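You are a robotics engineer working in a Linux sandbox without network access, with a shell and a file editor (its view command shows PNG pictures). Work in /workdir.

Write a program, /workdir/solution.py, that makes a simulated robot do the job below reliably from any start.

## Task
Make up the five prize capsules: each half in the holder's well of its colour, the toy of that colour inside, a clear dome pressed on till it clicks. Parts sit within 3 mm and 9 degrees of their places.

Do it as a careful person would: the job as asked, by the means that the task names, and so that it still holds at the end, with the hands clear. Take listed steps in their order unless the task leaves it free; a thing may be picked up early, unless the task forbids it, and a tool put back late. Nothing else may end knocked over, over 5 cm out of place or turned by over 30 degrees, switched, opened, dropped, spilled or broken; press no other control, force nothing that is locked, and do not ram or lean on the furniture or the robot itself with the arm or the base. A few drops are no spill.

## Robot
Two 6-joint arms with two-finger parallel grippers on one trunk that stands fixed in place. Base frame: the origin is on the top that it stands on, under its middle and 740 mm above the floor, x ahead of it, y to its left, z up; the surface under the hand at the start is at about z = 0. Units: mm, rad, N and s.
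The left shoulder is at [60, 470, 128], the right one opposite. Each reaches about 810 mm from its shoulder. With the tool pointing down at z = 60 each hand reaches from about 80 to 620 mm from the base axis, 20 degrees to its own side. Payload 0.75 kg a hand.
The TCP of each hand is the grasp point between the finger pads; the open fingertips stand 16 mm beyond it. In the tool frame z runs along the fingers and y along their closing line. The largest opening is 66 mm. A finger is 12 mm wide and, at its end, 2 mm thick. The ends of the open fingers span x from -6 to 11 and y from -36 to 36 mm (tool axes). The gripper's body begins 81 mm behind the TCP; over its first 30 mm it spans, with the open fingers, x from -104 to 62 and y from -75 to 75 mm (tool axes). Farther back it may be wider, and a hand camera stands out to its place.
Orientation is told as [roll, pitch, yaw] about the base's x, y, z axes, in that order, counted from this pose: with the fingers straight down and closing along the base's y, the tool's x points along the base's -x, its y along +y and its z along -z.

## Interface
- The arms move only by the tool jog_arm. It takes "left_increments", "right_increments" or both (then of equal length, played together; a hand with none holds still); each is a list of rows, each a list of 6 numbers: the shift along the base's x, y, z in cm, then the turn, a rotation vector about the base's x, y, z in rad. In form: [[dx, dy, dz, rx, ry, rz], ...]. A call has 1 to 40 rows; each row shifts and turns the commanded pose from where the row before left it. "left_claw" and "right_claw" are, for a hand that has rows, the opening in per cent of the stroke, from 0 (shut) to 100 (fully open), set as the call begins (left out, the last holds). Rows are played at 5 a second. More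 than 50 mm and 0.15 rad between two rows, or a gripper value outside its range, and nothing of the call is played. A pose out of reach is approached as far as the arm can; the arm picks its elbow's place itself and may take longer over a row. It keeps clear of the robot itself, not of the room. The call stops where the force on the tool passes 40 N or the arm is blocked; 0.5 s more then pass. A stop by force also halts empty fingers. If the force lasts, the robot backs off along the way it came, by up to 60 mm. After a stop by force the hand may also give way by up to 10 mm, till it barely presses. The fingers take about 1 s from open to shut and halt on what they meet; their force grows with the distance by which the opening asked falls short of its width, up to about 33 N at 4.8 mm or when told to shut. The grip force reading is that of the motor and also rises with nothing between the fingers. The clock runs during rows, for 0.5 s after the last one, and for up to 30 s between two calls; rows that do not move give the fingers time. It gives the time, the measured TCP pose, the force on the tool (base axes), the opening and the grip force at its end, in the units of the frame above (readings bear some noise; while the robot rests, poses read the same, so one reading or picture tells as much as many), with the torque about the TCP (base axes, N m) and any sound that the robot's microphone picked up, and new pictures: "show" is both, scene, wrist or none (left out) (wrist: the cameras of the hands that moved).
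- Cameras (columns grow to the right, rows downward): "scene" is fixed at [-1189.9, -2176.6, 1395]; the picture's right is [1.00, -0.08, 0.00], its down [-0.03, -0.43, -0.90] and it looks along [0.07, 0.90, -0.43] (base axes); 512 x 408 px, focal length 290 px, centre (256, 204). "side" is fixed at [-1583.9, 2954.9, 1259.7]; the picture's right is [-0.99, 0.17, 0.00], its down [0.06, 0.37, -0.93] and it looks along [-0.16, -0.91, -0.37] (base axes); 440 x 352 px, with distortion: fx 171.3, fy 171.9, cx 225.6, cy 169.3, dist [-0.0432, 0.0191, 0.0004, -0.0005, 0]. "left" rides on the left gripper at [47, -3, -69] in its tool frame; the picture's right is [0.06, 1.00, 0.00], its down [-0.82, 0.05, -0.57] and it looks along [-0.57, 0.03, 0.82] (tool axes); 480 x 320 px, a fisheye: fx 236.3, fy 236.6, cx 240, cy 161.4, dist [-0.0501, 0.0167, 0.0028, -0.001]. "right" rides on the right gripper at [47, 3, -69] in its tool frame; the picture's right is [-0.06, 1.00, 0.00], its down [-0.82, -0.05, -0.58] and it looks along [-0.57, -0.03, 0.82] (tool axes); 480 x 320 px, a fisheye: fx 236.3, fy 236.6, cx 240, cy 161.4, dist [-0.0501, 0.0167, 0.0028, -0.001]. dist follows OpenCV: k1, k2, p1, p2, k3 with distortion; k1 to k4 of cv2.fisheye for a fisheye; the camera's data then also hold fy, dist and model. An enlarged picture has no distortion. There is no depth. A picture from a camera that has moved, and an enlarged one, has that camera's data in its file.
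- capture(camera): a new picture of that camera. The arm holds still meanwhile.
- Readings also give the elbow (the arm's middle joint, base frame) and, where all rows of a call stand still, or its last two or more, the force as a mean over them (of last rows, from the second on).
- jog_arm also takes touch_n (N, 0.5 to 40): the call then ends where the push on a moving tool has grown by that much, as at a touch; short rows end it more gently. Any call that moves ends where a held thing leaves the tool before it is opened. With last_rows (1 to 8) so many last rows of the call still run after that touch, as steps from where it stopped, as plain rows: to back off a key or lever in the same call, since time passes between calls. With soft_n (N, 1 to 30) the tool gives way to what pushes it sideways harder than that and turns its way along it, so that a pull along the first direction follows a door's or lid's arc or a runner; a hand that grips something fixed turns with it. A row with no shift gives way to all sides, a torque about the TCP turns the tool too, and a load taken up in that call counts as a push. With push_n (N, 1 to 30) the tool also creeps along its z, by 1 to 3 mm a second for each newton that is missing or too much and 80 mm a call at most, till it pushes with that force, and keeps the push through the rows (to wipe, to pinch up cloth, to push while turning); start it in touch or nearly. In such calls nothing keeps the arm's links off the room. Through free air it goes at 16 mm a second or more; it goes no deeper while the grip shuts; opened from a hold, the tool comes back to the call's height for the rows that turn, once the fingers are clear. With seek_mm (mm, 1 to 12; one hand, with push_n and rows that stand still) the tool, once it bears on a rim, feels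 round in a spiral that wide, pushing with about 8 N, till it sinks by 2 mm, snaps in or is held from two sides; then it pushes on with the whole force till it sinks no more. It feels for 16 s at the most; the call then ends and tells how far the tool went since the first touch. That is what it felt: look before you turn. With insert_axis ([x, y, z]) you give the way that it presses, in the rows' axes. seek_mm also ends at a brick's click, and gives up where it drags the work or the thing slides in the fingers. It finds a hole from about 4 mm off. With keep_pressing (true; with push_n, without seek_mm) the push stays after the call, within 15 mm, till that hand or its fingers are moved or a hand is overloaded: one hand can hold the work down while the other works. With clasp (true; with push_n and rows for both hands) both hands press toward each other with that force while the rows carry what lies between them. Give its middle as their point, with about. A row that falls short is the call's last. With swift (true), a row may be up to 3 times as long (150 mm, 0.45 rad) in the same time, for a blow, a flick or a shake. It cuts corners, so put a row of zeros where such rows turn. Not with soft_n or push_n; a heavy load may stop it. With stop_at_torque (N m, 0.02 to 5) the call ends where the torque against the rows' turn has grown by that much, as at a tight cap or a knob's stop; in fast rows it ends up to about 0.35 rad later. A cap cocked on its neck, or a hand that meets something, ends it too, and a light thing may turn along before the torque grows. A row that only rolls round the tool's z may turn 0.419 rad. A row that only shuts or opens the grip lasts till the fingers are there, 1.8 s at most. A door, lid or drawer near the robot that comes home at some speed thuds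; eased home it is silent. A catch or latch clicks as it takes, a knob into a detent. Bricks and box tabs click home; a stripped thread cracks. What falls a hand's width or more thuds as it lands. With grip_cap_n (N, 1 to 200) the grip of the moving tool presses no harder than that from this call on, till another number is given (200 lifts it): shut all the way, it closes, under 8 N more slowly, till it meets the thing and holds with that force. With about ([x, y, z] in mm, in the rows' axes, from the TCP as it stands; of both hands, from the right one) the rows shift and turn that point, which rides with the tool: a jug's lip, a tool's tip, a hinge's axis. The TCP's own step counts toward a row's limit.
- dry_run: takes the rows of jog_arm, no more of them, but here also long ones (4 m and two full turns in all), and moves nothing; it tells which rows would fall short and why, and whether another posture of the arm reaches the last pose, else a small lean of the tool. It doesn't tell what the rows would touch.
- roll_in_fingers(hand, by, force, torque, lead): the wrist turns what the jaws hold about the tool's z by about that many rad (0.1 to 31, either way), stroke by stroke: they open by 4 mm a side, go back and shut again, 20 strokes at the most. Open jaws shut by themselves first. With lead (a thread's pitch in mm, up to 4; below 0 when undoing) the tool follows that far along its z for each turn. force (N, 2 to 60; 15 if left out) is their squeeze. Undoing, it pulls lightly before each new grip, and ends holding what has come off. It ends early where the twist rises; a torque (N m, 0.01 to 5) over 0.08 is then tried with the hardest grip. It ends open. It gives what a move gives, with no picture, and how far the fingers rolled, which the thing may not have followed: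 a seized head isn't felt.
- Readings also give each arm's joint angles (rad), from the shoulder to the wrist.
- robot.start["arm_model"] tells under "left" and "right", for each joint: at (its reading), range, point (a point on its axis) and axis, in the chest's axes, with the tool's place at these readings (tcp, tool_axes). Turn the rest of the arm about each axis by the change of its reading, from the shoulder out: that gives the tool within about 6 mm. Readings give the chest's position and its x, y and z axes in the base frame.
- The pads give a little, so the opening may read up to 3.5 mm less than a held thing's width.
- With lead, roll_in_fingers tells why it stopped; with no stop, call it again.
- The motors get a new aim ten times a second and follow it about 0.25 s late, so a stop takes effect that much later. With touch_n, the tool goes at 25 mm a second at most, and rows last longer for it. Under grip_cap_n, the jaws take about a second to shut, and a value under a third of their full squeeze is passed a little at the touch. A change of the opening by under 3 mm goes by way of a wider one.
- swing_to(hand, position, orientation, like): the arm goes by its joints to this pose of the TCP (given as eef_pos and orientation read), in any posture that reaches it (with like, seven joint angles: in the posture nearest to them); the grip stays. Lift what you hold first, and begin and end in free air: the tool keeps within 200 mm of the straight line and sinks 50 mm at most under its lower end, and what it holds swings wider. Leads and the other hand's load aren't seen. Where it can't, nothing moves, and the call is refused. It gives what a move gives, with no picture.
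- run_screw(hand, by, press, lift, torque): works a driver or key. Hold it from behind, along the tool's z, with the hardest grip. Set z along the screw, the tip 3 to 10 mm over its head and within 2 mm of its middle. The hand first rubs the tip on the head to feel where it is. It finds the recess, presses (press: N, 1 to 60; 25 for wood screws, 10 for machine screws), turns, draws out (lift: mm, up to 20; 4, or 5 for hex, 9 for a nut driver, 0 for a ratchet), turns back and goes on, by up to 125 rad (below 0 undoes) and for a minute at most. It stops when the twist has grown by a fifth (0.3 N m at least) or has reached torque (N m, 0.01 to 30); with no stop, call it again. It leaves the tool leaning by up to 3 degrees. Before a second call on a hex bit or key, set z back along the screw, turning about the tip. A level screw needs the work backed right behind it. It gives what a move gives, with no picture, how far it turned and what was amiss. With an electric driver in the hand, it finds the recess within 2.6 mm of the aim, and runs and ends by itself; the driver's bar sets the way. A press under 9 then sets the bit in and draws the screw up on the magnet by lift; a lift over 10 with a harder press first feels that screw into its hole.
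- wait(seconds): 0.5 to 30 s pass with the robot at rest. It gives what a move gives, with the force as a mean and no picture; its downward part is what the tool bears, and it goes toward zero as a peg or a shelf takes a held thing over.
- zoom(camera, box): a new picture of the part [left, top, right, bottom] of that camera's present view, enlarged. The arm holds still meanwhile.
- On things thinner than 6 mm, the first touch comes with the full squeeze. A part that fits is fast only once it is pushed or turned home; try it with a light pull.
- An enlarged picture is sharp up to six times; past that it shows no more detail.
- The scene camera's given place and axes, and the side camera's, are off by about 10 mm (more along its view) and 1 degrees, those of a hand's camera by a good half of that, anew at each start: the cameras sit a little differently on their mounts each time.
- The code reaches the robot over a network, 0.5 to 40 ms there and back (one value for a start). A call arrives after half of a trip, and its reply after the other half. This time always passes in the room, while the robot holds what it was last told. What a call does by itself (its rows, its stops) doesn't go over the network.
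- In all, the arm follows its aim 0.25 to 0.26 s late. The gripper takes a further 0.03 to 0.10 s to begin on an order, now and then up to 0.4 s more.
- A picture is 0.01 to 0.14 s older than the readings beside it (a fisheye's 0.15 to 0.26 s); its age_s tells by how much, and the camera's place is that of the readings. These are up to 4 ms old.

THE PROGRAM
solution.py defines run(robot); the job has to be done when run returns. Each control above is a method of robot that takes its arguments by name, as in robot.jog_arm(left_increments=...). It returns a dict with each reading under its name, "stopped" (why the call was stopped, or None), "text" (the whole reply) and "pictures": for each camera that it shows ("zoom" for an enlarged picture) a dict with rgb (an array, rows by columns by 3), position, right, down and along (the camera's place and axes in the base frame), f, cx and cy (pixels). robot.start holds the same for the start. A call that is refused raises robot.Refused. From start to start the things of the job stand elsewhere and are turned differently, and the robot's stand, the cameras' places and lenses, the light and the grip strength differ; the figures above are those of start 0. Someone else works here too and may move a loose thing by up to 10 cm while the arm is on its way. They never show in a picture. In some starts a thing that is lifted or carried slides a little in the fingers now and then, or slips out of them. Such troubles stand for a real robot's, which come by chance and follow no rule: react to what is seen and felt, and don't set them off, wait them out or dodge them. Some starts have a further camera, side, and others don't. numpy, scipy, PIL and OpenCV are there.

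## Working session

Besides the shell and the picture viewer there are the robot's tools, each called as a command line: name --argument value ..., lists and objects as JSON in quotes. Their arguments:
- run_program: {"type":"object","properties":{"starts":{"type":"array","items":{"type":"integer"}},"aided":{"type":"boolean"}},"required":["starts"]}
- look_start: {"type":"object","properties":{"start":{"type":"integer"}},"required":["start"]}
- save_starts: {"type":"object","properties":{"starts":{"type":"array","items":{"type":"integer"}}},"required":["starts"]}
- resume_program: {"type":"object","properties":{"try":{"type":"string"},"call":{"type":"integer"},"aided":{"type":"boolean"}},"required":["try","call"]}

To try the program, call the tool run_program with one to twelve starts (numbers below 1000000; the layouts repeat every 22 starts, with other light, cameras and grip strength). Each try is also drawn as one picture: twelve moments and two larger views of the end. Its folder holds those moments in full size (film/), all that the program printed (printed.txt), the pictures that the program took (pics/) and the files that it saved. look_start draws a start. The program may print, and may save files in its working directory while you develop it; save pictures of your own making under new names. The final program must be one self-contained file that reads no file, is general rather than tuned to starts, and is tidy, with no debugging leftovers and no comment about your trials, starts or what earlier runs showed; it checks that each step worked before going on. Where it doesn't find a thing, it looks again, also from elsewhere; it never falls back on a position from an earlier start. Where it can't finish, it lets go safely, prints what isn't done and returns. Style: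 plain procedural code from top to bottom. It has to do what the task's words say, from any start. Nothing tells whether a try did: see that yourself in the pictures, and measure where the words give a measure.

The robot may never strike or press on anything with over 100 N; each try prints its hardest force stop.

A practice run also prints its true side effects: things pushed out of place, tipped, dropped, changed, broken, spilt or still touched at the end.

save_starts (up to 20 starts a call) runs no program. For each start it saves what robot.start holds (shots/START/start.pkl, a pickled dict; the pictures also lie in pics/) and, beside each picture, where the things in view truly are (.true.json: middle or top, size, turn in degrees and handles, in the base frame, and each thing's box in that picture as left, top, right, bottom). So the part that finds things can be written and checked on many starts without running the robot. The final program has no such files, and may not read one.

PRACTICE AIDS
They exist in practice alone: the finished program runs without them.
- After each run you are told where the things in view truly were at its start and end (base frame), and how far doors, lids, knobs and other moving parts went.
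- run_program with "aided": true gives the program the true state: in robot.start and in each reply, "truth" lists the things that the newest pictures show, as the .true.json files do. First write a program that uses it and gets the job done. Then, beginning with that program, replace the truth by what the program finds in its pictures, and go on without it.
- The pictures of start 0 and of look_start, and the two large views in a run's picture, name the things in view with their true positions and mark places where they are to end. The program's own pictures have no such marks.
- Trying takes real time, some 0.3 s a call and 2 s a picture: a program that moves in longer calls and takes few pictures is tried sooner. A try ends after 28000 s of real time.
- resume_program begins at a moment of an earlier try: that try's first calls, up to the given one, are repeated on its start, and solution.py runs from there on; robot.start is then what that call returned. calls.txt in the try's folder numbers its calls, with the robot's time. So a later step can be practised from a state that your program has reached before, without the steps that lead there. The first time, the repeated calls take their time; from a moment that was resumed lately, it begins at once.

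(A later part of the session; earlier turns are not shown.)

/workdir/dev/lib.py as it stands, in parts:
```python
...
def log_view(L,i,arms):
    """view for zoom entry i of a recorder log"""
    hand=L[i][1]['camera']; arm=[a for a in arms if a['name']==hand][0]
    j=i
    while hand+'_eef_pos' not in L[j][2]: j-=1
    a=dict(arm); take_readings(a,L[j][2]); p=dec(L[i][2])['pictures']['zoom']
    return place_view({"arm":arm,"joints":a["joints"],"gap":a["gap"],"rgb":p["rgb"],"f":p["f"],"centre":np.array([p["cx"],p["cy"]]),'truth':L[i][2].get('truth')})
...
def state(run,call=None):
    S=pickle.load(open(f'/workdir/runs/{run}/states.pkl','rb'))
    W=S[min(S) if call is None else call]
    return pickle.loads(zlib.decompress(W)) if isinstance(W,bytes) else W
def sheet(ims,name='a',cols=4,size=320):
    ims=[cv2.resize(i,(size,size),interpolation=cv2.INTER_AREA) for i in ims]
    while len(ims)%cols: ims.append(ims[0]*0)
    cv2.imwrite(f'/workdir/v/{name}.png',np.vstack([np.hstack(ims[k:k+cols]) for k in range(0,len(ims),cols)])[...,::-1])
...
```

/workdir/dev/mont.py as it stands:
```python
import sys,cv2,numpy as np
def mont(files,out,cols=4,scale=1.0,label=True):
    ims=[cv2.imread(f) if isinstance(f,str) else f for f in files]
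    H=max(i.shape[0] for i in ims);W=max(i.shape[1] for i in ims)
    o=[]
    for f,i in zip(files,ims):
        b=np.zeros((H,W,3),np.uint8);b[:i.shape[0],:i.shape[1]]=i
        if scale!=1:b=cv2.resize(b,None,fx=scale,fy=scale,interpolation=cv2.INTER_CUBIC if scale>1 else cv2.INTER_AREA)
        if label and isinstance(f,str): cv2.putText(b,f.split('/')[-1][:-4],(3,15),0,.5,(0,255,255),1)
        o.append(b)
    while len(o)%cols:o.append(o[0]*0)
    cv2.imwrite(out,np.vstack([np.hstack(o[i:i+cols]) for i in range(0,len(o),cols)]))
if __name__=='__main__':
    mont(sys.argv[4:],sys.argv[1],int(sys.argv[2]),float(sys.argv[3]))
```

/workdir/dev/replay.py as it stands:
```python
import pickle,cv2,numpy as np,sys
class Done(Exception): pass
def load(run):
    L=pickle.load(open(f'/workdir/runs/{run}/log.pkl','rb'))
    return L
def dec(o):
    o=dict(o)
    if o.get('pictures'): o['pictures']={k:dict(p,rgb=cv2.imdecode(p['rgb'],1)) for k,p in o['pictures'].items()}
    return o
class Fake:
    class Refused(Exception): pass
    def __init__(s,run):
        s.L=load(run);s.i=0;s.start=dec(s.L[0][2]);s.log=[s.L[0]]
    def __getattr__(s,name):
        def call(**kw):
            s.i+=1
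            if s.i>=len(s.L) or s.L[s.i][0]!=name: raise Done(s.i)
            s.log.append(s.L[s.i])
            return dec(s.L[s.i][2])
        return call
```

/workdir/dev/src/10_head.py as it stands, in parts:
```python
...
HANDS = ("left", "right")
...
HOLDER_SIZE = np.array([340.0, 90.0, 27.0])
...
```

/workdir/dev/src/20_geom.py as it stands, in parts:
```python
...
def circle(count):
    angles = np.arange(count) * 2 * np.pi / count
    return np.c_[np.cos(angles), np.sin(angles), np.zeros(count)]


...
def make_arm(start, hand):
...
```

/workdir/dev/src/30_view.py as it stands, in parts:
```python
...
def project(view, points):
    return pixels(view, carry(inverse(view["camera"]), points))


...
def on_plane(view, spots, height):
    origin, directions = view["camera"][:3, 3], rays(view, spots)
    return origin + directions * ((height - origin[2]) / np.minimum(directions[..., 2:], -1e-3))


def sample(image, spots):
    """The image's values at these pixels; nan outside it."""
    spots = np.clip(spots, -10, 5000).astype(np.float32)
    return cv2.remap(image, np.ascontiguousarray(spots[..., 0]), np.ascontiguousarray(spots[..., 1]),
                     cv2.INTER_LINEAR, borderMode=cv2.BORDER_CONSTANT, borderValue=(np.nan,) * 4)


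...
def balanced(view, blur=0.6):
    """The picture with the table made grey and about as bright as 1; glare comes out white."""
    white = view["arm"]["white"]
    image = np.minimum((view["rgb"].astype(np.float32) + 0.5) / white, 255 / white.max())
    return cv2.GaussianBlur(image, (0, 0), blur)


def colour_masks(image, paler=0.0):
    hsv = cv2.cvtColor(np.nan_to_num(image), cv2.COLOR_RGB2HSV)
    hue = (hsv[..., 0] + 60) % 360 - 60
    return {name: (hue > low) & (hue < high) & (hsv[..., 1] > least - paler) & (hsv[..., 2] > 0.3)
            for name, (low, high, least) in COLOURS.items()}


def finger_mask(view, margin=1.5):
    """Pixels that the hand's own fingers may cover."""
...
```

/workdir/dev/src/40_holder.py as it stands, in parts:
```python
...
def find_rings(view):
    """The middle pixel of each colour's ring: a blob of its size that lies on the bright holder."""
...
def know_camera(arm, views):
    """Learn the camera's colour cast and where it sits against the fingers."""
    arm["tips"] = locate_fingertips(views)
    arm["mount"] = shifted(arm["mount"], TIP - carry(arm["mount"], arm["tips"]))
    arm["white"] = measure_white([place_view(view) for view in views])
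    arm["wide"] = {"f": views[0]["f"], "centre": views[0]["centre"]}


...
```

```bash
cd /workdir/dev && cat src/80_job.py
```

```text
# ---------------------------------------------------------------- finding and gripping

def known_part(world, kind, well):
    """The loose part that this well needs next, or None. Domes and open capsules are paired from left to right."""
    if kind != "dome":
        return next((part for part in world["parts"]
                     if part["kind"] == kind and part["colour"] == world["order"][well]), None)
    bare = [other for other in range(5) if "dome" not in world["wells"][other]]
    bare.sort(key=lambda other: carry(world["holder"], well_in_holder(other))[1])
    domes = sorted((part for part in world["parts"] if part["kind"] == kind), key=lambda part: -part["score"])
    domes = [part for part in domes[:len(bare)] if part["score"] >= min(domes[0]["score"], 0.07)]
    for part in domes:
        if part.get("meant for") == well:
            return part
    domes.sort(key=lambda part: part["place"][1])
    return domes[bare.index(well) * len(domes) // len(bare)] if domes else None


def nearest_arm(world, place):
    return min(world["arms"], key=lambda arm: np.linalg.norm((arm["shoulder"] - place)[:2]))


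def look_round(robot, world, place, twist=0.0, height=170.0):
    """A wide view from above a place, entered in the list of parts."""
    arm = nearest_arm(world, place)
    pose = hand_pose(place * [1, 1, 0] + UP * height, bearing(arm, place) + twist)
    travel(robot, world, arm, drawn_back(world, arm, pose), rest=3, gap=OPEN_GAP)
    view = take_view(robot, arm)
    note_parts(world, view)
    return view


def search(robot, world, kind, well):
    """The part that a well needs next; if it is not known, look all over the table for it."""
    spots = [(x, y) for y in range(375, -376, -150) for x in ((130, 300, 470) if y % 300 == 75 else (470, 300, 130))]
    for x, y in [(None, None)] + spots:
        if x is not None:
            look_round(robot, world, np.array([x, y, 0.0]))
        part = known_part(world, kind, well)
        if part:
            return part
    raise Trouble("it was not found")


def measure_part(robot, arm, part, play):
    """Find a part on the table within play of its noted place, and note where it is. Tells whether it is there."""
    kind, place = part["kind"], part["place"]
    view = view_of(robot, arm, place + UP * 13, PART_SIZE[kind][0] + 12 + play)
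    if kind == "toy":
        outline = toy_outline(view, part["colour"], place)
        if outline is None:
            return False
        part.update(outline=outline, place=middle_of(outline, 0.0), doubt=100.0)
        return True
    pose, score = fit_round(view, SHAPES[kind], frame(np.eye(3), place), [0, 0, 0, play, play, 2.4])
    if score < LEAST_SCORE[kind] or (kind == "half" and colour_share(
            view, part["colour"], carry(pose, circle(24) * 21 + UP * 30)) < 0.5):
        return False
    part.update(place=pose[:3, 3] * [1, 1, 0], doubt=100.0, score=0.2)
    return True


def backed_off(pose, distance):
    return shifted(pose, -pose[:3, 2] * distance)


def grip_part(robot, world, part, seat):
    """Measure a loose part from close by and take it. Gives the arm and whether it can seat the part itself."""
    kind = part["kind"]
    plan = plan_grip(world, part, seat, world["arms"])
    arm, above = plan["arm"], PART_SIZE[kind][1] - grip_height(part)
    if plan["cost"] == np.inf:
        forget(world, part)
        raise Trouble("it is out of reach")
    look = backed_off(holding(part["place"], plan["yaw"], plan["hold"]), 70 - grip_height(part))
    if kind == "toy":
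        look = shifted(look, (part["place"] - (look @ arm["mount"])[:3, 3]) * [1, 1, 0])
    travel(robot, world, arm, drawn_back(world, arm, look), rest=3, gap=OPEN_GAP)
    expected = part["place"]
    note_parts(world, take_view(robot, arm))
    if np.linalg.norm(part["place"] - expected) > 25:
        raise Trouble("it has been moved")
    if not measure_part(robot, arm, part, 12.0):
        forget(world, part)
        if kind == "dome":
            world["not domes"].append(part)
        if kind != "dome" or part["score"] > 0.07:
            look_round(robot, world, expected)
        raise Trouble("it is not where it was seen")

    plan = plan_grip(world, part, seat, [arm])
    if plan["cost"] == np.inf:
        raise Trouble("it is out of this hand's reach")
    if kind == "toy":
        part["place"] = middle_of(part["outline"], plan["yaw"])
    place = part["place"]
    grip = holding(place, plan["yaw"], plan["hold"])
    travel(robot, world, arm, backed_off(grip, above + 12), gap=open_gap(kind))
    move(robot, arm, backed_off(grip, above + 7), stride=6.0)
    blocked = move(robot, arm, backed_off(grip, 1.5), stride=5.0, touch_n=GUARD_FORCE)["stopped"]
    if not blocked:
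        settle(robot, arm, grip, 1.0, 4)
    jog(robot, arm, [[0.0] * 6])
    if blocked or not measure_part(robot, arm, part, 5.0) \
            or np.linalg.norm(part["place"] - place) > (6 if kind == "toy" else 3):
        move(robot, arm, backed_off(grip, 50), stride=12.0)
        raise Trouble("it is not between the fingers")

    set_gap(robot, arm, 0.0, grip_cap_n=GRIP_FORCE)
    if not (8 < arm["gap"] < 34 if kind == "toy" else 43 < arm["gap"] < 52):
        part["missed"] = part.get("missed", 0) + 1
        set_gap(robot, arm, open_gap(kind))
        move(robot, arm, backed_off(grip, 50), stride=12.0)
        raise Trouble("the fingers missed it")
    hold = inverse(tool_pose(arm)) @ frame(turn(UP * plan["yaw"]), place if kind == "toy" else part["place"])
    hold[1, 3] = 0.0
    arm["held"] = {"kind": kind, "colour": part["colour"], "hold": hold, "gap": arm["gap"], "missed": part.get("missed", 0)}
    forget(world, part)
    if kind == "toy":
        arm["held"]["ends"] = ends_of_held_toy(robot, arm)
    move(robot, arm, shifted(tool_pose(arm), UP * 16), stride=6.0, rest=0)
    return arm, plan["direct"] and not (kind == "toy" and arm["gap"] > 24)


def ends_of_held_toy(robot, arm):
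    """How far the held toy seems to reach to either side along the pads, or None."""
    pose = tool_pose(arm) @ arm["held"]["hold"]
    outline = toy_outline(view_of(robot, arm, carry(pose, UP * 13), 36.0), arm["held"]["colour"], pose[:3, 3])
    return None if outline is None else np.sort(carry(inverse(pose), outline)[:, 0])[[0, -1]]


def measure_held(robot, arm):
    """See how the part sits in the fingers now. Tells whether it was seen well."""
    held, tool = arm["held"], tool_pose(arm)
    guess, kind = tool @ held["hold"], held["kind"]
    if kind == "toy":
        ends = ends_of_held_toy(robot, arm)
        if ends is None or held["ends"] is None or np.ptp(ends - held["ends"]) > 3:
            return False
        held["hold"] = held["hold"] @ frame(np.eye(3), [np.mean(ends - held["ends"]), 0, 0])
        return True
    view = view_of(robot, arm, carry(guess, UP * 13), PART_SIZE[kind][0] + 20)
    pose, score = fit_round(view, SHAPES[kind], guess, [1.6, 1.6, 0, 1.6, 1.6, 1.6], tool[:3, :3])
    far_pose, far_score = fit_round(view, SHAPES[kind], guess, [1.6, 13, 0, 10, 0.8, 10], tool[:3, :3])
    if far_score > score + 0.02:
        pose, score = far_pose, far_score
    if score >= LEAST_SCORE[kind]:
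        held["hold"] = inverse(tool) @ pose
    return score >= LEAST_SCORE[kind]


def rise(robot, arm, height, **options):
    move(robot, arm, within_reach(arm, shifted(tool_pose(arm), UP * height)), **options)


def let_go(robot, arm, gap):
    """Open the fingers and draw them straight up."""
    arm["held"] = None
    set_gap(robot, arm, gap)
    rise(robot, arm, 22.0, stride=6.0, rest=0)
    rise(robot, arm, 35.0, stride=15.0, rest=3)


def put_down(robot, world, arm, well=None):
    """Stand the held part on a free place of the table."""
    held = arm["held"]
    place, yaw = free_spot(world, arm, held)
    travel(robot, world, arm, holding(place + UP * 16, yaw, held["hold"]), rest=3)
    measure_held(robot, arm)
    move(robot, arm, holding(place + UP * 8, yaw, held["hold"]), stride=5.0)
    press_down(robot, arm, place, yaw, 7.0)
    let_go(robot, arm, open_gap(held["kind"]))
    world["parts"].append({"kind": held["kind"], "colour": held["colour"], "place": place, "doubt": 300.0,
                           "score": 0.2, "meant for": well, "missed": held["missed"]})


# ---------------------------------------------------------------- seating

def seat_of(world, kind, well):
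    return carry(world["holder"], well_in_holder(well, SEAT[kind]))


def see_holder(robot, world, arm):
    """The holder's pose as this hand sees it from here, or None."""
    view, to_holder = take_view(robot, arm), inverse(world["holder"])
    posts = [(*well_in_holder(well)[:2], 26.5, HOLDER_SIZE[2], capsule_top(world, well) + 1)
             for well in range(5) if world["wells"][well]]
    if arm["held"]:
        posts.append(held_post(arm, to_holder @ view["tool"]))
    guess = inverse(view["camera"]) @ world["holder"]
    pose, count, _ = fit_holder(view, world["order"], guess, posts, (8, 4, 2), 400.0)
    return view["camera"] @ pose if count >= 60 else None


def see_seat(robot, world, arm, well):
    """Where the held part's foot has to go, as this hand sees it from here, or None."""
    kind = arm["held"]["kind"]
    if kind == "half":
        holder = see_holder(robot, world, arm)
        return None if holder is None else carry(holder, well_in_holder(well, SEAT[kind]))
    expected = seat_of(world, "half", well)
    view = view_of(robot, arm, expected + UP * 26, 40.0)
    pose, score = fit_round(view, SHAPES["half"], frame(np.eye(3), expected), [0, 0, 0, 8, 8, 3.2])
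    if score < LEAST_SCORE["half"] or colour_share(view, world["order"][well], carry(pose, circle(24) * 21 + UP * 30)) < 0.5:
        return None
    return pose[:3, 3] + UP * (SEAT[kind] - SEAT["half"])


def find_holder_again(robot, world, arm):
    """Look for the holder from higher up, and note where it stands now."""
    middle = carry(world["holder"], UP * 170)
    across = np.arctan2(world["holder"][1, 1], world["holder"][0, 1])
    across += np.pi * (abs(wrap(across - bearing(arm, middle))) > np.pi / 2)
    for back, twist in ((0, 0.0), (-70, 0.0), (70, 0.0), (0, 0.7), (0, -0.7)):
        pose = hand_pose(middle + turn(UP * across) @ [40 + back, 0, 0], across + twist)
        travel(robot, world, arm, drawn_back(world, arm, pose), rest=3)
        view = take_view(robot, arm)
        guess = guess_holder(view, world["order"], 8.0)
        pose, count, _ = (None, 0, None) if guess is None else fit_holder(
            view, world["order"], guess, (), (12, 7, 4, 2))
        if count >= 70:
            pose = view["camera"] @ pose
            world["holder"] = flat_frame(*pose[:2, 3], np.arctan2(pose[1, 0], pose[0, 0]))
            return
    raise Trouble("the holder was not found again")


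def held_post(arm, tool):
    """The held part as an upright cylinder (x, y, radius, bottom, top) with the tool at this pose."""
    x, y, z = (tool @ arm["held"]["hold"])[:3, 3]
    radius, height = PART_SIZE[arm["held"]["kind"]]
    return x, y, radius + 3, z - 2, z + height + 2


def watching_poses(world, arm, seat, yaw, height):
    """Poses round a well, best first: the well is not hidden, and the held part shows against the bare table."""
    held, view = arm["held"], dict(arm["wide"], arm=arm, gap=arm["gap"])
    fingers, points = finger_mask(view, 4.0).astype(np.float32), moving_points(arm)
    rim = seat * [1, 1, 0] + circle(24) * 31 + UP * (HOLDER_SIZE[2] if held["kind"] == "half" else 38)
    options = []
    for aside in np.vstack([circle(12) * 50, circle(12) * 72]):
        pose = holding(seat * [1, 1, 0] + aside + UP * height, yaw, held["hold"])
        view["camera"] = pose @ arm["mount"]
        eye = view["camera"][:3, 3]
        hidden = (sample(fingers, project(view, rim)[None])[0] != 0) | behind_posts(eye, rim, [held_post(arm, pose)])
        behind = on_plane(view, project(view, carry(pose @ held["hold"], circle(8) * 18 + UP * 10)), 30.0)
        slant = np.linalg.norm((seat - eye)[:2]) / (eye[2] - 40)
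        cost = 12 * hidden.mean() + on_holder(world, behind).mean() + 1.5 * slant ** 2 + np.linalg.norm(aside) / 60
        cost += max(0, 12 - spare_reach(arm, pose)) / 3 + max(0, 10 - clearance(world, carry(pose, points)))
        options.append((cost, pose))
    return [pose for _, pose in sorted(options, key=lambda option: option[0])]


def line_up(robot, world, arm, well):
    """Bring the held part beside its well and measure both. Gives the seat and the yaw to set it in with."""
    held = arm["held"]
    for attempt in range(5):
        seat = seat_of(world, held["kind"], well)
        cost, yaw = best_yaw(world, arm, seat, held["hold"], held["gap"] + 8)
        if cost == np.inf:
            raise Trouble("its well is out of this hand's reach")
        height = max(capsule_top(world, other) for other in range(5)) + 12
        pose = watching_poses(world, arm, seat, yaw, height)[2 * attempt]
        travel(robot, world, arm, drawn_back(world, arm, pose), rest=3)
        seen, seat = measure_held(robot, arm), see_seat(robot, world, arm, well)
        if seat is None and attempt % 2:
            find_holder_again(robot, world, arm)
        elif seat is not None and (seen or (held["kind"] == "toy" and attempt > 0)):
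            move(robot, arm, within_reach(arm, holding(seat * [1, 1, 0] + UP * height, yaw, held["hold"])), 20.0, 0)
            return seat, yaw
    raise Trouble("it could not be lined up with its well")


def lower_to(robot, arm, place, yaw):
    """Lower the held part to just this place, correcting its course on the way."""
    goal = holding(place, yaw, arm["held"]["hold"])
    for above in (9.0, 4.0):
        move(robot, arm, shifted(goal, UP * above), stride=8.0)
    settle(robot, arm, goal)


def held_height(arm):
    return (tool_pose(arm) @ arm["held"]["hold"])[2, 3]


def press_down(robot, arm, place, yaw, force):
    """Move the held part toward a place below it until it meets this much resistance."""
    return move(robot, arm, holding(place, yaw, arm["held"]["hold"]), stride=2.0, touch_n=force)["stopped"]


def seat_half(robot, arm, seat, yaw):
    lower_to(robot, arm, seat + UP * 18, yaw)
    press_down(robot, arm, seat, yaw, 7.0)
    if held_height(arm) > seat[2] + 7:
        return False
    let_go(robot, arm, 57.0)
    return True


def seat_toy(robot, arm, seat, yaw):
    """Let the toy go as deep in the half as the opening fingers fit."""
    held = arm["held"]
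    gap, depth = held["gap"] + 3.6, MOUTH_HEIGHT - SEAT["toy"]
    fingers = carry(inverse(held["hold"]), finger_points(gap, np.arange(0, 30, 0.25)))
    fits = fingers[np.linalg.norm(fingers[:, :2], axis=1) > MOUTH_RADIUS - 0.3, 2].min()
    mouth, place = seat + UP * depth, seat + UP * max(depth - fits, 0.5)
    lower_to(robot, arm, mouth + UP * 2, yaw)
    if not press_down(robot, arm, place + UP * 2, yaw, 7.0):
        settle(robot, arm, holding(place, yaw, held["hold"]), 1.0, 3)
    if held_height(arm) > min(place[2] + 8, mouth[2] - 5):
        return False
    arm["held"] = None
    set_gap(robot, arm, gap)
    # Above the toy the fingers close a little, so that the half cannot cling to them.
    rise(robot, arm, 11.0, stride=4.0)
    rise(robot, arm, 50.0, stride=12.0, rest=3, gap=gap - 6)
    set_gap(robot, arm, open_gap("toy"))
    return True


def seat_dome(robot, arm, seat, yaw):
    """Press the dome onto the half's neck until it clicks."""
    lower_to(robot, arm, seat + UP * 9, yaw)
    arm["heard"] = ""
    for force in (8.0, 13.0):
        press_down(robot, arm, seat - UP * 2.5 * force, yaw, force)
        if clicked(arm):
            settle(robot, arm, holding(seat, yaw, arm["held"]["hold"]), 1.0, 1)
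            let_go(robot, arm, 57.0)
            return True
        if held_height(arm) > seat[2] + 5:
            break
    return False


def clicked(arm):
    return "snap" in arm["heard"] or "click" in arm["heard"]


def is_seated(robot, arm, kind, seat):
    """Whether a picture from above shows the part in its seat."""
    view = view_of(robot, arm, seat * [1, 1, 0] + UP * 38, 42.0)
    shape = "half" if kind == "toy" else kind
    guess = frame(np.eye(3), seat + UP * (SEAT[shape] - SEAT[kind]))
    pose, score = fit_round(view, SHAPES[shape], guess, [1.6, 1.6, 0, 4, 4, 2.4])
    return score >= LEAST_SCORE[shape] and (kind != "toy" or holds_toy(view, pose[:3, 3]))


def fit_part(robot, world, kind, well):
    """One attempt to fetch the part that a well needs next and to seat it. Tells whether it is in place."""
    part = search(robot, world, kind, well)
    arm, direct = grip_part(robot, world, part, seat_of(world, kind, well))
    for _ in range(3 if direct else 0):
        seat, yaw = line_up(robot, world, arm, well)
        if {"half": seat_half, "toy": seat_toy, "dome": seat_dome}[kind](robot, arm, seat, yaw):
            return is_seated(robot, arm, kind, seat)
        rise(robot, arm, 25.0, stride=6.0)
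    put_down(robot, world, arm, well)
    return False


# ---------------------------------------------------------------- the job

def set_up(robot, arms):
    """Calibrate both hands and map the table."""
    views = []
    for arm in arms:
        park(robot, arm)
    for arm in arms:
        own = survey(robot, arm)
        park(robot, arm)
        know_camera(arm, own)
        views += own
    order = find_order(robot, arms, views)
    world = {"arms": arms, "order": order, "holder": calibrate_on_holder(robot, arms, order),
             "parts": [], "not domes": [], "wells": [[] for _ in order], "fixed": [(0.0, 0.0, 50.0, 150.0)]}
    for arm in arms:
        world["fixed"] += [(*arm["shoulder"][:2], 105.0, 22.0), (*arm["shoulder"][:2], 65.0, 150.0)]
    for view in views:
        note_parts(world, place_view(view))
    world["tall"] = map_tall_things(world, views)
    return world


def empty_hands(robot, world):
    """After trouble: put down what is still held, and look for what has been lost."""
    for arm in world["arms"] * 3:
        try:
            if arm["held"]:
                put_down(robot, world, arm)
            if arm["lost"]:
                lost, arm["lost"] = arm["lost"], None
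                world["parts"].append({"kind": lost["kind"], "colour": lost["colour"], "place": lost["place"] * [1, 1, 0],
                                       "doubt": np.inf, "score": 0.08, "missed": lost["missed"] + 1})
                rise(robot, arm, 50.0, stride=12.0)
                look_round(robot, world, lost["place"], height=120.0)
        except (Trouble, robot.Refused):
            continue


def run(robot):
    arms = [make_arm(robot.start, hand) for hand in HANDS]
    world = set_up(robot, arms)
    for kind in STEPS:
        for well in range(5):
            for attempt in range(7):
                if len(world["wells"][well]) != STEPS.index(kind):
                    break
                try:
                    if fit_part(robot, world, kind, well):
                        world["wells"][well].append(kind)
                except (Trouble, robot.Refused) as trouble:
                    print(world["order"][well], kind, trouble)
                    empty_hands(robot, world)
                    if "not found" in str(trouble):
                        break
    for arm in arms:
        park(robot, arm)
    print([len(done) for done in world["wells"]])
```

```bash
cd /workdir/dev && cat src/90_rec.py lib.py mkres.py build.sh dl; ls /workdir /workdir/runs 2>/dev/null | head -80; nproc; df -h /workdir | tail -1
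```

```text
# ================= development recorder =================
import pickle as _pickle, time as _time, sys as _sys, traceback as _tb
class _Rec:
    def __init__(s, robot):
        s._r = robot; s.start = robot.start; s.Refused = robot.Refused; s.log = []
        s._add('start', {}, robot.start)
    def _add(s, name, kw, o):
        o2 = dict(o)
        if o.get('pictures'):
            o2['pictures'] = {k: dict(p, rgb=cv2.imencode('.png', p['rgb'], [cv2.IMWRITE_PNG_COMPRESSION, 1])[1]) for k, p in o['pictures'].items()}
        s.log.append((name, kw, o2))
        if o.get('stopped') or o.get('heard'): dbg('   !', str(o.get('stopped'))[:130], '| heard', o.get('heard'))
    def __getattr__(s, name):
        def call(**kw):
            o = getattr(s._r, name)(**kw); s._add(name, kw, o); return o
        return call
_DBG = []
_REC = [None]
def _fmt(x):
    if isinstance(x, np.ndarray):
        if x.shape == (4, 4): return 'P' + _fmt(x[:3, 3]) + 'tilt%.1f' % np.degrees(np.arccos(min(1, abs(x[2, 2]))))
        return np.array2string(x, precision=1, suppress_small=True, max_line_width=200, separator=',').replace(' ', '') if x.size < 13 else 'arr%s' % (x.shape,)
    if isinstance(x, (float, np.floating)): return '%.2f' % x
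    if isinstance(x, dict):
        if 'shoulder' in x: return x['name']
        if 'wells' in x or 'rgb' in x or 'walls' in x: return ''
        return '{' + ' '.join('%s=%s' % (k, _fmt(v)) for k, v in x.items() if k != 'outline') + '}'
    if isinstance(x, (list, tuple)): return '(' + ' '.join(_fmt(v) for v in x) + ')'
    if hasattr(x, 'start'): return ''
    return str(x)
def _n(): return len(_REC[0].log) - 1 if _REC[0] else 0
def dbg(*a): _DBG.append('[%d] %s' % (_n(), ' '.join(_fmt(x) for x in a)))
def _trace(name, before=None, after=None):
    f = globals()[name]
    def g(*a, **k):
        if before: dbg(name, *before(*a, **k))
        try: r = f(*a, **k)
        except Trouble as e:
            if before: dbg(name, 'TROUBLE', e)
            raise
        if after: dbg(name, '->', *after(r, *a, **k))
        return r
    globals()[name] = g
def _truth(place, name=''):
    for _, _, o in _REC[0].log[::-1]:
        if o.get('truth'): return [(t['name'][-4:], np.array(t['centre']), t['yaw'], t['tilt']) for t in o['truth'] if np.hypot(*(np.array(t['centre']) - place)[:2]) < 25 and 'holder' not in t['name']]
    return ''
def _set(r, *a):
    return [r['holder'], [np.degrees(arm['offsets']) for arm in r['arms']], [arm['mount'][:3, 3] for arm in r['arms']], [arm['white'] for arm in r['arms']], [len(arm['sightings']) for arm in r['arms']], calibrate(r['arms'])[1] if 0 else '',
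            '\n', [(p['kind'], p['colour'] or p['score'], p['place'][:2].round()) for p in r['parts']]]
_trace('set_up', after=_set)
_STATES, _FITS = {}, []
def _fp(r, w, k, well):
    _STATES[_n()] = __import__('zlib').compress(_pickle.dumps(w), 1)
    return ['=========', k, w['order'][well], 't=%.0f' % _REC[0].log[-1][2].get('time', 0)]
_trace('fit_part', _fp, lambda r, *a: [r])
def _fr(r, v, s, g, play, axes=np.eye(3)):
    _FITS.append((_n(), 'half' if s is SHAPES['half'] else 'dome', g, play, axes, r))
    return [r[1], r[0], 'd', (r[0] - g)[:3, 3]]
_trace('plan_grip', after=lambda r, w, p, *a: [p['place'], r['arm'], 'lean %.2f' % np.arccos(min(1, abs(r['hold'][2, 2]))), 'twist %.2f' % wrap(r['yaw'] - bearing(r['arm'], p['place'])), r['direct'], r['cost']])
_trace('fit_round', after=_fr)
_trace('measure_part', after=lambda r, ro, arm, p, play: [r, p['place'], _truth(p['place'])])
_trace('grip_part', after=lambda r, *a: [r[0], r[1], r[0]['held']])
_trace('measure_held', after=lambda r, ro, arm: [r, arm['held']['hold']])
_trace('lower_to', after=lambda r, ro, arm, place, yaw: [(tool_pose(arm) @ arm['held']['hold'])[:3, 3] - place])
_trace('press_down', after=lambda r, ro, arm, place, yaw, f: [f, tool_pose(arm) @ arm['held']['hold'], place])
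_trace('is_seated', after=lambda r, ro, arm, kind, seat: [r, seat, _truth(seat)])
_trace('put_down', lambda *a: [])
_trace('see_seat', after=lambda r, ro, w, arm, well: [r if r is None else r - seat_of(w, arm['held']['kind'], well)])
_trace('ends_of_held_toy', after=lambda r, *a: [r])
_trace('settle', after=lambda r, ro, arm, goal, *a: [tip_error(arm, goal), 'spare %d' % spare_reach(arm, goal)])
_trace('look_round', lambda r, w, p, *a, **k: [p])
_trace('find_holder_again', lambda *a: [])
_run = run
def run(robot):
    r = _REC[0] = _Rec(robot); t0 = _time.time(); c0 = _time.process_time()
    try:
        _run(r)
    except Exception:
        dbg(_tb.format_exc()); print('CRASH', _tb.format_exc()[-300:])
    finally:
        dbg('real', _time.time() - t0, 'cpu', _time.process_time() - c0)
        if type(robot).__name__ != 'Fake':
            _pickle.dump(r.log, open('log.pkl', 'wb')); _pickle.dump(_STATES, open('states.pkl', 'wb')); _pickle.dump(_FITS, open('fits.pkl', 'wb')); open('dbg.txt', 'w').write('\n'.join(_DBG) + '\n')
import glob,sys,numpy as np
for _f in sorted(glob.glob('/workdir/dev/src/[1-8]*.py')):
    exec(compile(open(_f).read(),_f,'exec'))
from replay import *
from mont import mont
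def dbg(*a):
    print(' '.join(np.array2string(x, precision=2, suppress_small=True, max_line_width=200) if isinstance(x, np.ndarray) else ('%.2f' % x if isinstance(x, float) else str(x)) for x in a))
np.set_printoptions(precision=2,suppress=True,linewidth=200)
def log_view(L,i,arms):
    """view for zoom entry i of a recorder log"""
    hand=L[i][1]['camera']; arm=[a for a in arms if a['name']==hand][0]
    j=i
    while hand+'_eef_pos' not in L[j][2]: j-=1
    a=dict(arm); take_readings(a,L[j][2]); p=dec(L[i][2])['pictures']['zoom']
    return place_view({"arm":arm,"joints":a["joints"],"gap":a["gap"],"rgb":p["rgb"],"f":p["f"],"centre":np.array([p["cx"],p["cy"]]),'truth':L[i][2].get('truth')})
def dots(o,uv,col=(0,0,0),r=8):
    for u in np.clip(uv,-3000,3000): cv2.circle(o,tuple(int(x) for x in (u*16).round()),r,col,-1,cv2.LINE_AA,4)
    return o
import pickle,zlib
def state(run,call=None):
    S=pickle.load(open(f'/workdir/runs/{run}/states.pkl','rb'))
    W=S[min(S) if call is None else call]
    return pickle.loads(zlib.decompress(W)) if isinstance(W,bytes) else W
def sheet(ims,name='a',cols=4,size=320):
    ims=[cv2.resize(i,(size,size),interpolation=cv2.INTER_AREA) for i in ims]
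    while len(ims)%cols: ims.append(ims[0]*0)
    cv2.imwrite(f'/workdir/v/{name}.png',np.vstack([np.hstack(ims[k:k+cols]) for k in range(0,len(ims),cols)])[...,::-1])
def pic(L,i,txt=''):
    im=dec(L[i][2])['pictures']['zoom']['rgb'].copy()
    cv2.putText(im,'%d %s'%(i,txt),(5,25),0,.9,(255,255,0),2); return im
"""python3 mkres.py RUN CALL [experiment.py] : build a solution.py that resumes with the world saved at that call"""
import sys,pickle,zlib,base64,glob,os,numpy as np
run,call=sys.argv[1],int(sys.argv[2])
W=pickle.load(open(f'/workdir/runs/{run}/states.pkl','rb'))[call]
if isinstance(W,bytes): W=pickle.loads(zlib.decompress(W))
W['tall']=[(s,d.astype(np.float16)) for s,d in W['tall']]
src=''.join(open(f).read() for f in sorted(glob.glob('/workdir/dev/src/[1-8]*.py')))
src+='''

import pickle as _p, zlib as _z, base64 as _b
def set_up(robot, arms):
    w=_p.loads(_z.decompress(_b.b64decode(%r)))
    w['tall']=[(s,d.astype(np.float32)) for s,d in w['tall']]
    for a,b in zip(arms,w['arms']): a.update(b)
    w['arms']=arms
    for a in arms: a.setdefault('wide',WIDE); a.setdefault('lost',None)
    for k,v in (('not domes',[]),): w.setdefault(k,v)
    return w
WIDE={'f':181.8,'centre':np.array([239.8,242.9])}
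_make_arm=make_arm
def make_arm(start,hand): return {}
''' % base64.b64encode(zlib.compress(pickle.dumps(W)))
if len(sys.argv)>3: src+=open(sys.argv[3]).read()
src+=open('/workdir/dev/src/90_rec.py').read()
open('/workdir/solution.py','w').write(src); print(len(src))
cd /workdir/dev
if [ "$1" = final ]; then cat src/[1-8]*.py > ../solution.py; else cat src/[1-8]*.py src/90_rec.py > ../solution.py; fi
python3 -m py_compile ../solution.py && echo built
#!/bin/bash
awk -v a=$2 -v b=$3 '{n=substr($1,2)+0; if($1 ~ /^\[[0-9]+\]$/ && n>=a && n<=b) print}' /workdir/runs/$1/dbg.txt | cut -c1-${4:-170}
/workdir:
__pycache__
dev
pics
runs
shots
solution.py
start0
v

/workdir/runs:
003_start0
004_start22
005_start0
005_start13
005_start5
006_start22
007_start22
008_start22
009_start22
010_start22
011_start22
012_start22
013_start22
014_start22
015_start1
015_start2
015_start3
015_start4
016_start10
016_start11
016_start12
016_start5
016_start6
016_start7
016_start8
016_start9
2
/dev/vda        252G  3.3G   78G   4% /
```

```bash
cd /workdir/dev && cat > t28.py <<'E'
exec(open('lib.py').read())
L=load('/workdir/runs/016_start7/log.pkl') if 0 else None
import inspect
print(inspect.getsource(load))
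E
python3 t28.py; cat t26.py; cat t27.py; cat replay.py; tail -5 /workdir/runs/016_start7/dbg.txt
```

```text
def load(run):
    L=pickle.load(open(f'/workdir/runs/{run}/log.pkl','rb'))
    return L

exec(open('lib.py').read())
ims=[]
def zs(run,a,b,n):
    L=load(run); return [pic(L,i,run[4:]) for i in range(a,b+1) if L[i][0]=='zoom'][:n]
ims+=zs('016_start9',418,425,5)
ims+=zs('016_start5',432,445,5)
ims+=zs('016_start7',22,57,10)
sheet(ims,cols=5,size=300)
exec(open('lib.py').read())
import re
for run in sys.argv[1:]:
    L=load(run); arms=state(run)['arms']; F=pickle.load(open(f'../runs/{run}/fits.pkl','rb')); out={'left':[],'right':[]}
    for n,kind,g,play,axes,r in F:
        if list(play[:3])==[0,0,0] and abs(g[2,3])<0.1 and r[1]>0.3:
            v=log_view(L,n,arms); p,s=fit_round(v,SHAPES[kind],frame(np.eye(3),r[0][:3,3]*[1,1,0]),[0,0,0,6.4,6.4,8])
            out[v['arm']['name']].append('%s%s(%d,%d) %.1f/%.2f'%(kind[0],'^' if play[3]>6 else 'v',p[0,3],p[1,3],p[2,3],s))
    for k in out: print(run[4:],k[0],' '.join(out[k]))
import pickle,cv2,numpy as np,sys
class Done(Exception): pass
def load(run):
    L=pickle.load(open(f'/workdir/runs/{run}/log.pkl','rb'))
    return L
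def dec(o):
    o=dict(o)
    if o.get('pictures'): o['pictures']={k:dict(p,rgb=cv2.imdecode(p['rgb'],1)) for k,p in o['pictures'].items()}
    return o
class Fake:
    class Refused(Exception): pass
    def __init__(s,run):
        s.L=load(run);s.i=0;s.start=dec(s.L[0][2]);s.log=[s.L[0]]
    def __getattr__(s,name):
        def call(**kw):
            s.i+=1
            if s.i>=len(s.L) or s.L[s.i][0]!=name: raise Done(s.i)
            s.log.append(s.L[s.i])
            return dec(s.L[s.i][2])
        return call
  File "solution.py", line 647, in find_order
    raise Trouble("the holder was not found")
<run_path>.Trouble: the holder was not found

[57] real 167.78 cpu 5.45
```

```bash
cd /workdir/dev && cat > t28.py <<'E'
exec(open('lib.py').read())
L=load('016_start7'); st=dec(L[0][2])
arms=[make_arm(st,h) for h in HANDS]
idx=[i for i in range(len(L)) if L[i][0]=='zoom']
for a in arms:
    own=[log_view(L,i,arms) for i in idx if L[i][1]['camera']==a['name']][:8]
    know_camera(a,own); print(a['white'])
for i in idx:
    v=log_view(L,i,arms); r=find_rings(v)
    print(i,v['arm']['name'],{k:on_plane(v,s,27.)[:2].round() for k,s in r.items()})
v=log_view(L,41,arms); im=balanced(v); m=colour_masks(im,0.16)
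ims=[np.clip(im*110,0,255).astype(np.uint8)]+[np.dstack([x*255]*3).astype(np.uint8) for x in m.values()]
sheet(ims,cols=3,size=480)
E
python3 t28.py
```

```text
[90.5 90.5 91.5]
[88.5 88.5 87.5]
4 left {}
6 left {}
8 left {}
10 left {'green': array([369., -33.]), 'blue': array([434., -36.]), 'red': array([500., -38.])}
12 left {'red': array([241., -38.]), 'yellow': array([305., -38.]), 'green': array([371., -39.])}
14 left {'red': array([244., -48.]), 'yellow': array([309., -45.])}
16 left {'yellow': array([314., -49.])}
18 left {}
21 right {}
23 right {}
25 right {'blue': array([446., -53.]), 'pink': array([511., -51.])}
27 right {'green': array([374., -42.]), 'blue': array([440., -44.]), 'red': array([504., -46.])}
29 right {'red': array([240., -43.]), 'yellow': array([305., -45.]), 'green': array([371., -47.]), 'blue': array([442., -50.])}
31 right {'red': array([239., -47.]), 'yellow': array([306., -49.])}
33 right {'red': array([256., -43.])}
35 right {}
38 left {'red': array([240., -41.]), 'yellow': array([305., -41.]), 'green': array([371., -41.])}
41 right {'red': array([237., -41.]), 'yellow': array([302., -43.]), 'green': array([369., -46.]), 'blue': array([436., -49.])}
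44 left {'red': array([240., -40.]), 'yellow': array([305., -40.]), 'green': array([370., -41.])}
47 right {'red': array([239., -43.]), 'yellow': array([305., -45.]), 'green': array([371., -49.]), 'blue': array([441., -51.])}
50 left {'red': array([240., -40.]), 'yellow': array([305., -40.]), 'green': array([373., -43.])}
53 right {'red': array([241., -44.]), 'yellow': array([307., -46.]), 'green': array([373., -48.])}
56 left {'yellow': array([306., -39.]), 'red': array([241., -39.]), 'blue': array([442., -42.]), 'pink': array([512., -43.])}
```

View /workdir/v/a.png

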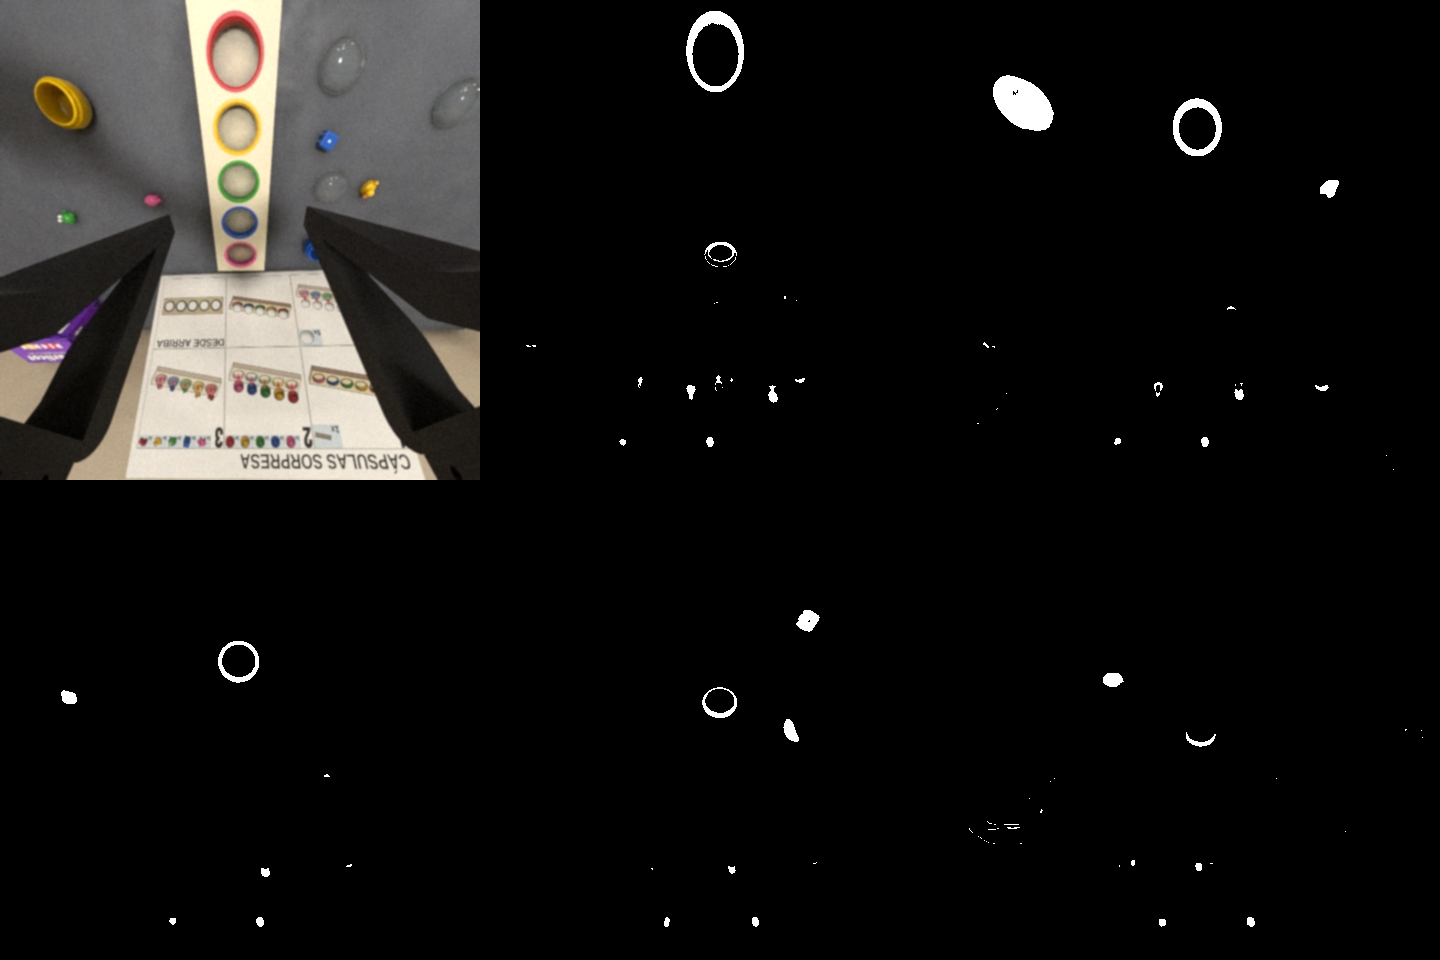

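```bash
cd /workdir/dev && cat > t29.py <<'E'
exec(open('lib.py').read())
import os
for run in sorted(os.listdir('../runs')):
    if not run.startswith(('015','016')): continue
    L=load(run); st=dec(L[0][2])
    arms=[make_arm(st,h) for h in HANDS]
    idx=[i for i in range(min(len(L),58)) if L[i][0]=='zoom']
    for a in arms:
        own=[log_view(L,i,arms) for i in idx if L[i][1]['camera']==a['name']][:8]
        know_camera(a,own)
    try: order=state(run)['order']
    except Exception: order=None
    out=[]
    for i in idx[:16]:
        view=log_view(L,i,arms)
        image, fingers, found = balanced(view), finger_mask(view), []
        hsv=cv2.cvtColor(image,cv2.COLOR_RGB2HSV); hue=(hsv[...,0]+60)%360-60
        m=colour_masks(image,0.16); mask=(hue>-38)&(hue<12)&(hsv[...,1]>0.25)&(hsv[...,2]>0.3)
        mask = cv2.morphologyEx(mask.astype(np.uint8), cv2.MORPH_CLOSE, np.ones((5, 5)))
        for contour in cv2.findContours(mask, cv2.RETR_EXTERNAL, cv2.CHAIN_APPROX_NONE)[0]:
            hull = cv2.convexHull(contour)[:, 0]
            if len(contour) < 30 or hull.min() < 2 or hull.max() > 477 or fingers[hull[:, 1], hull[:, 0]].any(): continue
            outline = on_plane(view, hull, HOLDER_SIZE[2])[:, :2].astype(np.float32)
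            middle, sides, _ = cv2.minAreaRect(outline)
            if not 42 < min(sides) <= max(sides) < 95: continue
            middle = np.r_[middle, HOLDER_SIZE[2]]
            around = sample(image, project(view, middle + circle(32) * (max(sides) / 2 + 4))[None])[0].min(1)
            if (around > 1.2).mean() > 0.5:
                b=(cv2.fillConvexPoly(np.zeros_like(mask),hull,1)&mask)>0
                s=hsv[...,1][b]; h=hue[b][s>=np.percentile(s,60)]
                out.append('%.0f/%.2f'%(np.median(h),np.percentile(s,80)))
    print(run,order,sorted(out,key=lambda x:float(x.split('/')[0])))
E
python3 t29.py
```

```text
015_start1 ['red', 'yellow', 'green', 'blue', 'pink'] ['-16/0.51', '-16/0.50', '-16/0.55', '-14/0.53', '3/0.74', '3/0.70', '5/0.74']
015_start2 ['pink', 'blue', 'green', 'yellow', 'red'] ['-19/0.48', '-19/0.45', '-17/0.47', '-17/0.49', '-16/0.47', '3/0.73', '3/0.71', '4/0.71', '4/0.74']
015_start3 ['red', 'yellow', 'green', 'blue', 'pink'] ['-19/0.48', '-17/0.46', '-17/0.42', '-15/0.45', '-15/0.46', '3/0.70', '3/0.68', '4/0.69', '4/0.66', '4/0.64', '4/0.70']
015_start4 ['pink', 'blue', 'green', 'yellow', 'red'] ['-21/0.52', '-20/0.52', '-18/0.49', '-17/0.48', '2/0.70', '4/0.71', '4/0.74']
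016_start10 ['pink', 'blue', 'green', 'yellow', 'red'] ['-19/0.49', '-18/0.48', '-16/0.51', '-15/0.45', '-14/0.52', '2/0.71', '3/0.67', '4/0.71', '5/0.68']
016_start11 ['red', 'yellow', 'green', 'blue', 'pink'] ['-19/0.61', '-18/0.49', '-17/0.50', '-17/0.47', '-15/0.48', '2/0.70', '2/0.69', '2/0.68', '3/0.71']
016_start12 ['red', 'yellow', 'green', 'blue', 'pink'] ['-18/0.49', '-18/0.48', '-17/0.50', '-15/0.48', '1/0.71', '3/0.72', '3/0.71', '4/0.67']
016_start5 ['red', 'yellow', 'green', 'blue', 'pink'] ['-18/0.46', '-18/0.50', '-16/0.52', '-15/0.53', '-14/0.51', '2/0.71', '4/0.68', '4/0.71']
016_start6 ['pink', 'blue', 'green', 'yellow', 'red'] ['-20/0.45', '-19/0.49', '-18/0.51', '-17/0.47', '2/0.73', '2/0.70', '4/0.72', '5/0.70', '5/0.73']
016_start7 None ['-16/0.54', '-16/0.50', '-15/0.55', '-15/0.51', '-15/0.51', '-14/0.50', '-14/0.50', '-13/0.52', '-12/0.50', '2/0.69', '3/0.62', '4/0.71', '5/0.67', '5/0.67']
016_start8 ['pink', 'blue', 'green', 'yellow', 'red'] ['-19/0.52', '-18/0.48', '-16/0.50', '-15/0.51', '-15/0.49', '2/0.73', '2/0.71', '3/0.71', '3/0.72', '4/0.68']
016_start9 ['red', 'yellow', 'green', 'blue', 'pink'] ['-17/0.47', '-16/0.54', '-16/0.54', '-16/0.47', '-12/0.54', '2/0.68', '3/0.67', '3/0.69', '4/0.71', '5/0.71']
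```

```bash
cd /workdir && ls shots | tr '\n' ' '; ls shots/0 shots/0/pics; python3 -c "
import json
d=json.load(open('shots/14/pics/000_scene.true.json'))
for t in (d if isinstance(d,list) else d['things']): print(t)
" | cut -c1-260
```

```text
0 1 10 11 12 13 14 15 16 17 18 19 2 20 21 22 23 3 4 5 6 7 8 9 shots/0:
pics
start.pkl

shots/0/pics:
000_left.json
000_left.png
000_left.true.json
000_right.json
000_right.png
000_right.true.json
000_scene.json
000_scene.png
000_scene.true.json
000_side.json
000_side.png
000_side.true.json
{'name': 'capsule holder', 'centre': [278.0, 74.0, 14.0], 'size': [340.0, 90.0, 27.0], 'yaw': -93.0, 'tilt': 0, 'foot_top_z': [0.0, 27.0], 'box': [351, 222, 375, 247]}
{'name': 'capsule half', 'centre': [475.0, -48.0, 16.0], 'size': [49.0, 49.0, 32.0], 'yaw': -57.0, 'tilt': 0, 'foot_top_z': [0.0, 32.0], 'box': [389, 240, 397, 246]}
{'name': 'toy car', 'centre': [375.0, 69.0, 9.0], 'size': [29.0, 16.0, 18.0], 'yaw': 7.0, 'tilt': 0, 'foot_top_z': [0.0, 18.0]}
{'name': 'capsule half', 'centre': [375.0, -333.0, 16.0], 'size': [49.0, 49.0, 32.0], 'yaw': 1.0, 'tilt': 0, 'foot_top_z': [0.0, 32.0], 'box': [392, 262, 401, 269]}
{'name': 'toy duck', 'centre': [506.0, 70.0, 11.0], 'size': [30.0, 18.0, 22.0], 'yaw': -14.0, 'tilt': 0, 'foot_top_z': [0.0, 23.0]}
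{'name': 'capsule half', 'centre': [139.0, 355.0, 16.0], 'size': [49.0, 49.0, 32.0], 'yaw': 49.0, 'tilt': 0, 'foot_top_z': [0.0, 32.0]}
{'name': 'toy frog', 'centre': [391.0, -99.0, 9.0], 'size': [23.0, 22.0, 18.0], 'yaw': -88.0, 'tilt': 0, 'foot_top_z': [0.0, 18.0]}
{'name': 'capsule half', 'centre': [103.0, 183.0, 16.0], 'size': [49.0, 49.0, 32.0], 'yaw': 81.0, 'tilt': 0, 'foot_top_z': [0.0, 32.0]}
{'name': 'toy die', 'centre': [380.0, -45.0, 10.0], 'size': [19.0, 19.0, 19.0], 'yaw': 47.0, 'tilt': 0, 'foot_top_z': [0.0, 19.0]}
{'name': 'capsule half', 'centre': [344.0, 381.0, 16.0], 'size': [49.0, 49.0, 32.0], 'yaw': 107.0, 'tilt': 0, 'foot_top_z': [0.0, 32.0]}
{'name': 'toy pig', 'centre': [166.0, 111.0, 10.0], 'size': [27.0, 16.0, 20.0], 'yaw': -165.0, 'tilt': 0, 'foot_top_z': [0.0, 21.0]}
{'name': 'capsule dome', 'centre': [505.0, -207.0, 13.0], 'size': [49.0, 49.0, 26.0], 'yaw': -16.0, 'tilt': 0, 'foot_top_z': [0.0, 26.0]}
{'name': 'capsule dome', 'centre': [175.0, -105.0, 13.0], 'size': [49.0, 49.0, 26.0], 'yaw': 10.0, 'tilt': 0, 'foot_top_z': [0.0, 26.0]}
{'name': 'capsule dome', 'centre': [429.0, 422.0, 13.0], 'size': [49.0, 49.0, 26.0], 'yaw': -177.0, 'tilt': 0, 'foot_top_z': [0.0, 26.0]}
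{'name': 'capsule dome', 'centre': [394.0, 300.0, 13.0], 'size': [49.0, 49.0, 26.0], 'yaw': 69.0, 'tilt': 0, 'foot_top_z': [0.0, 26.0]}
{'name': 'leaflet', 'centre': [669.0, 70.0, 133.0], 'size': [420.0, 193.0, 265.0], 'yaw': -90.0, 'tilt': 0, 'foot_top_z': [0.0, 265.0], 'box': [388, 198, 443, 253]}
```

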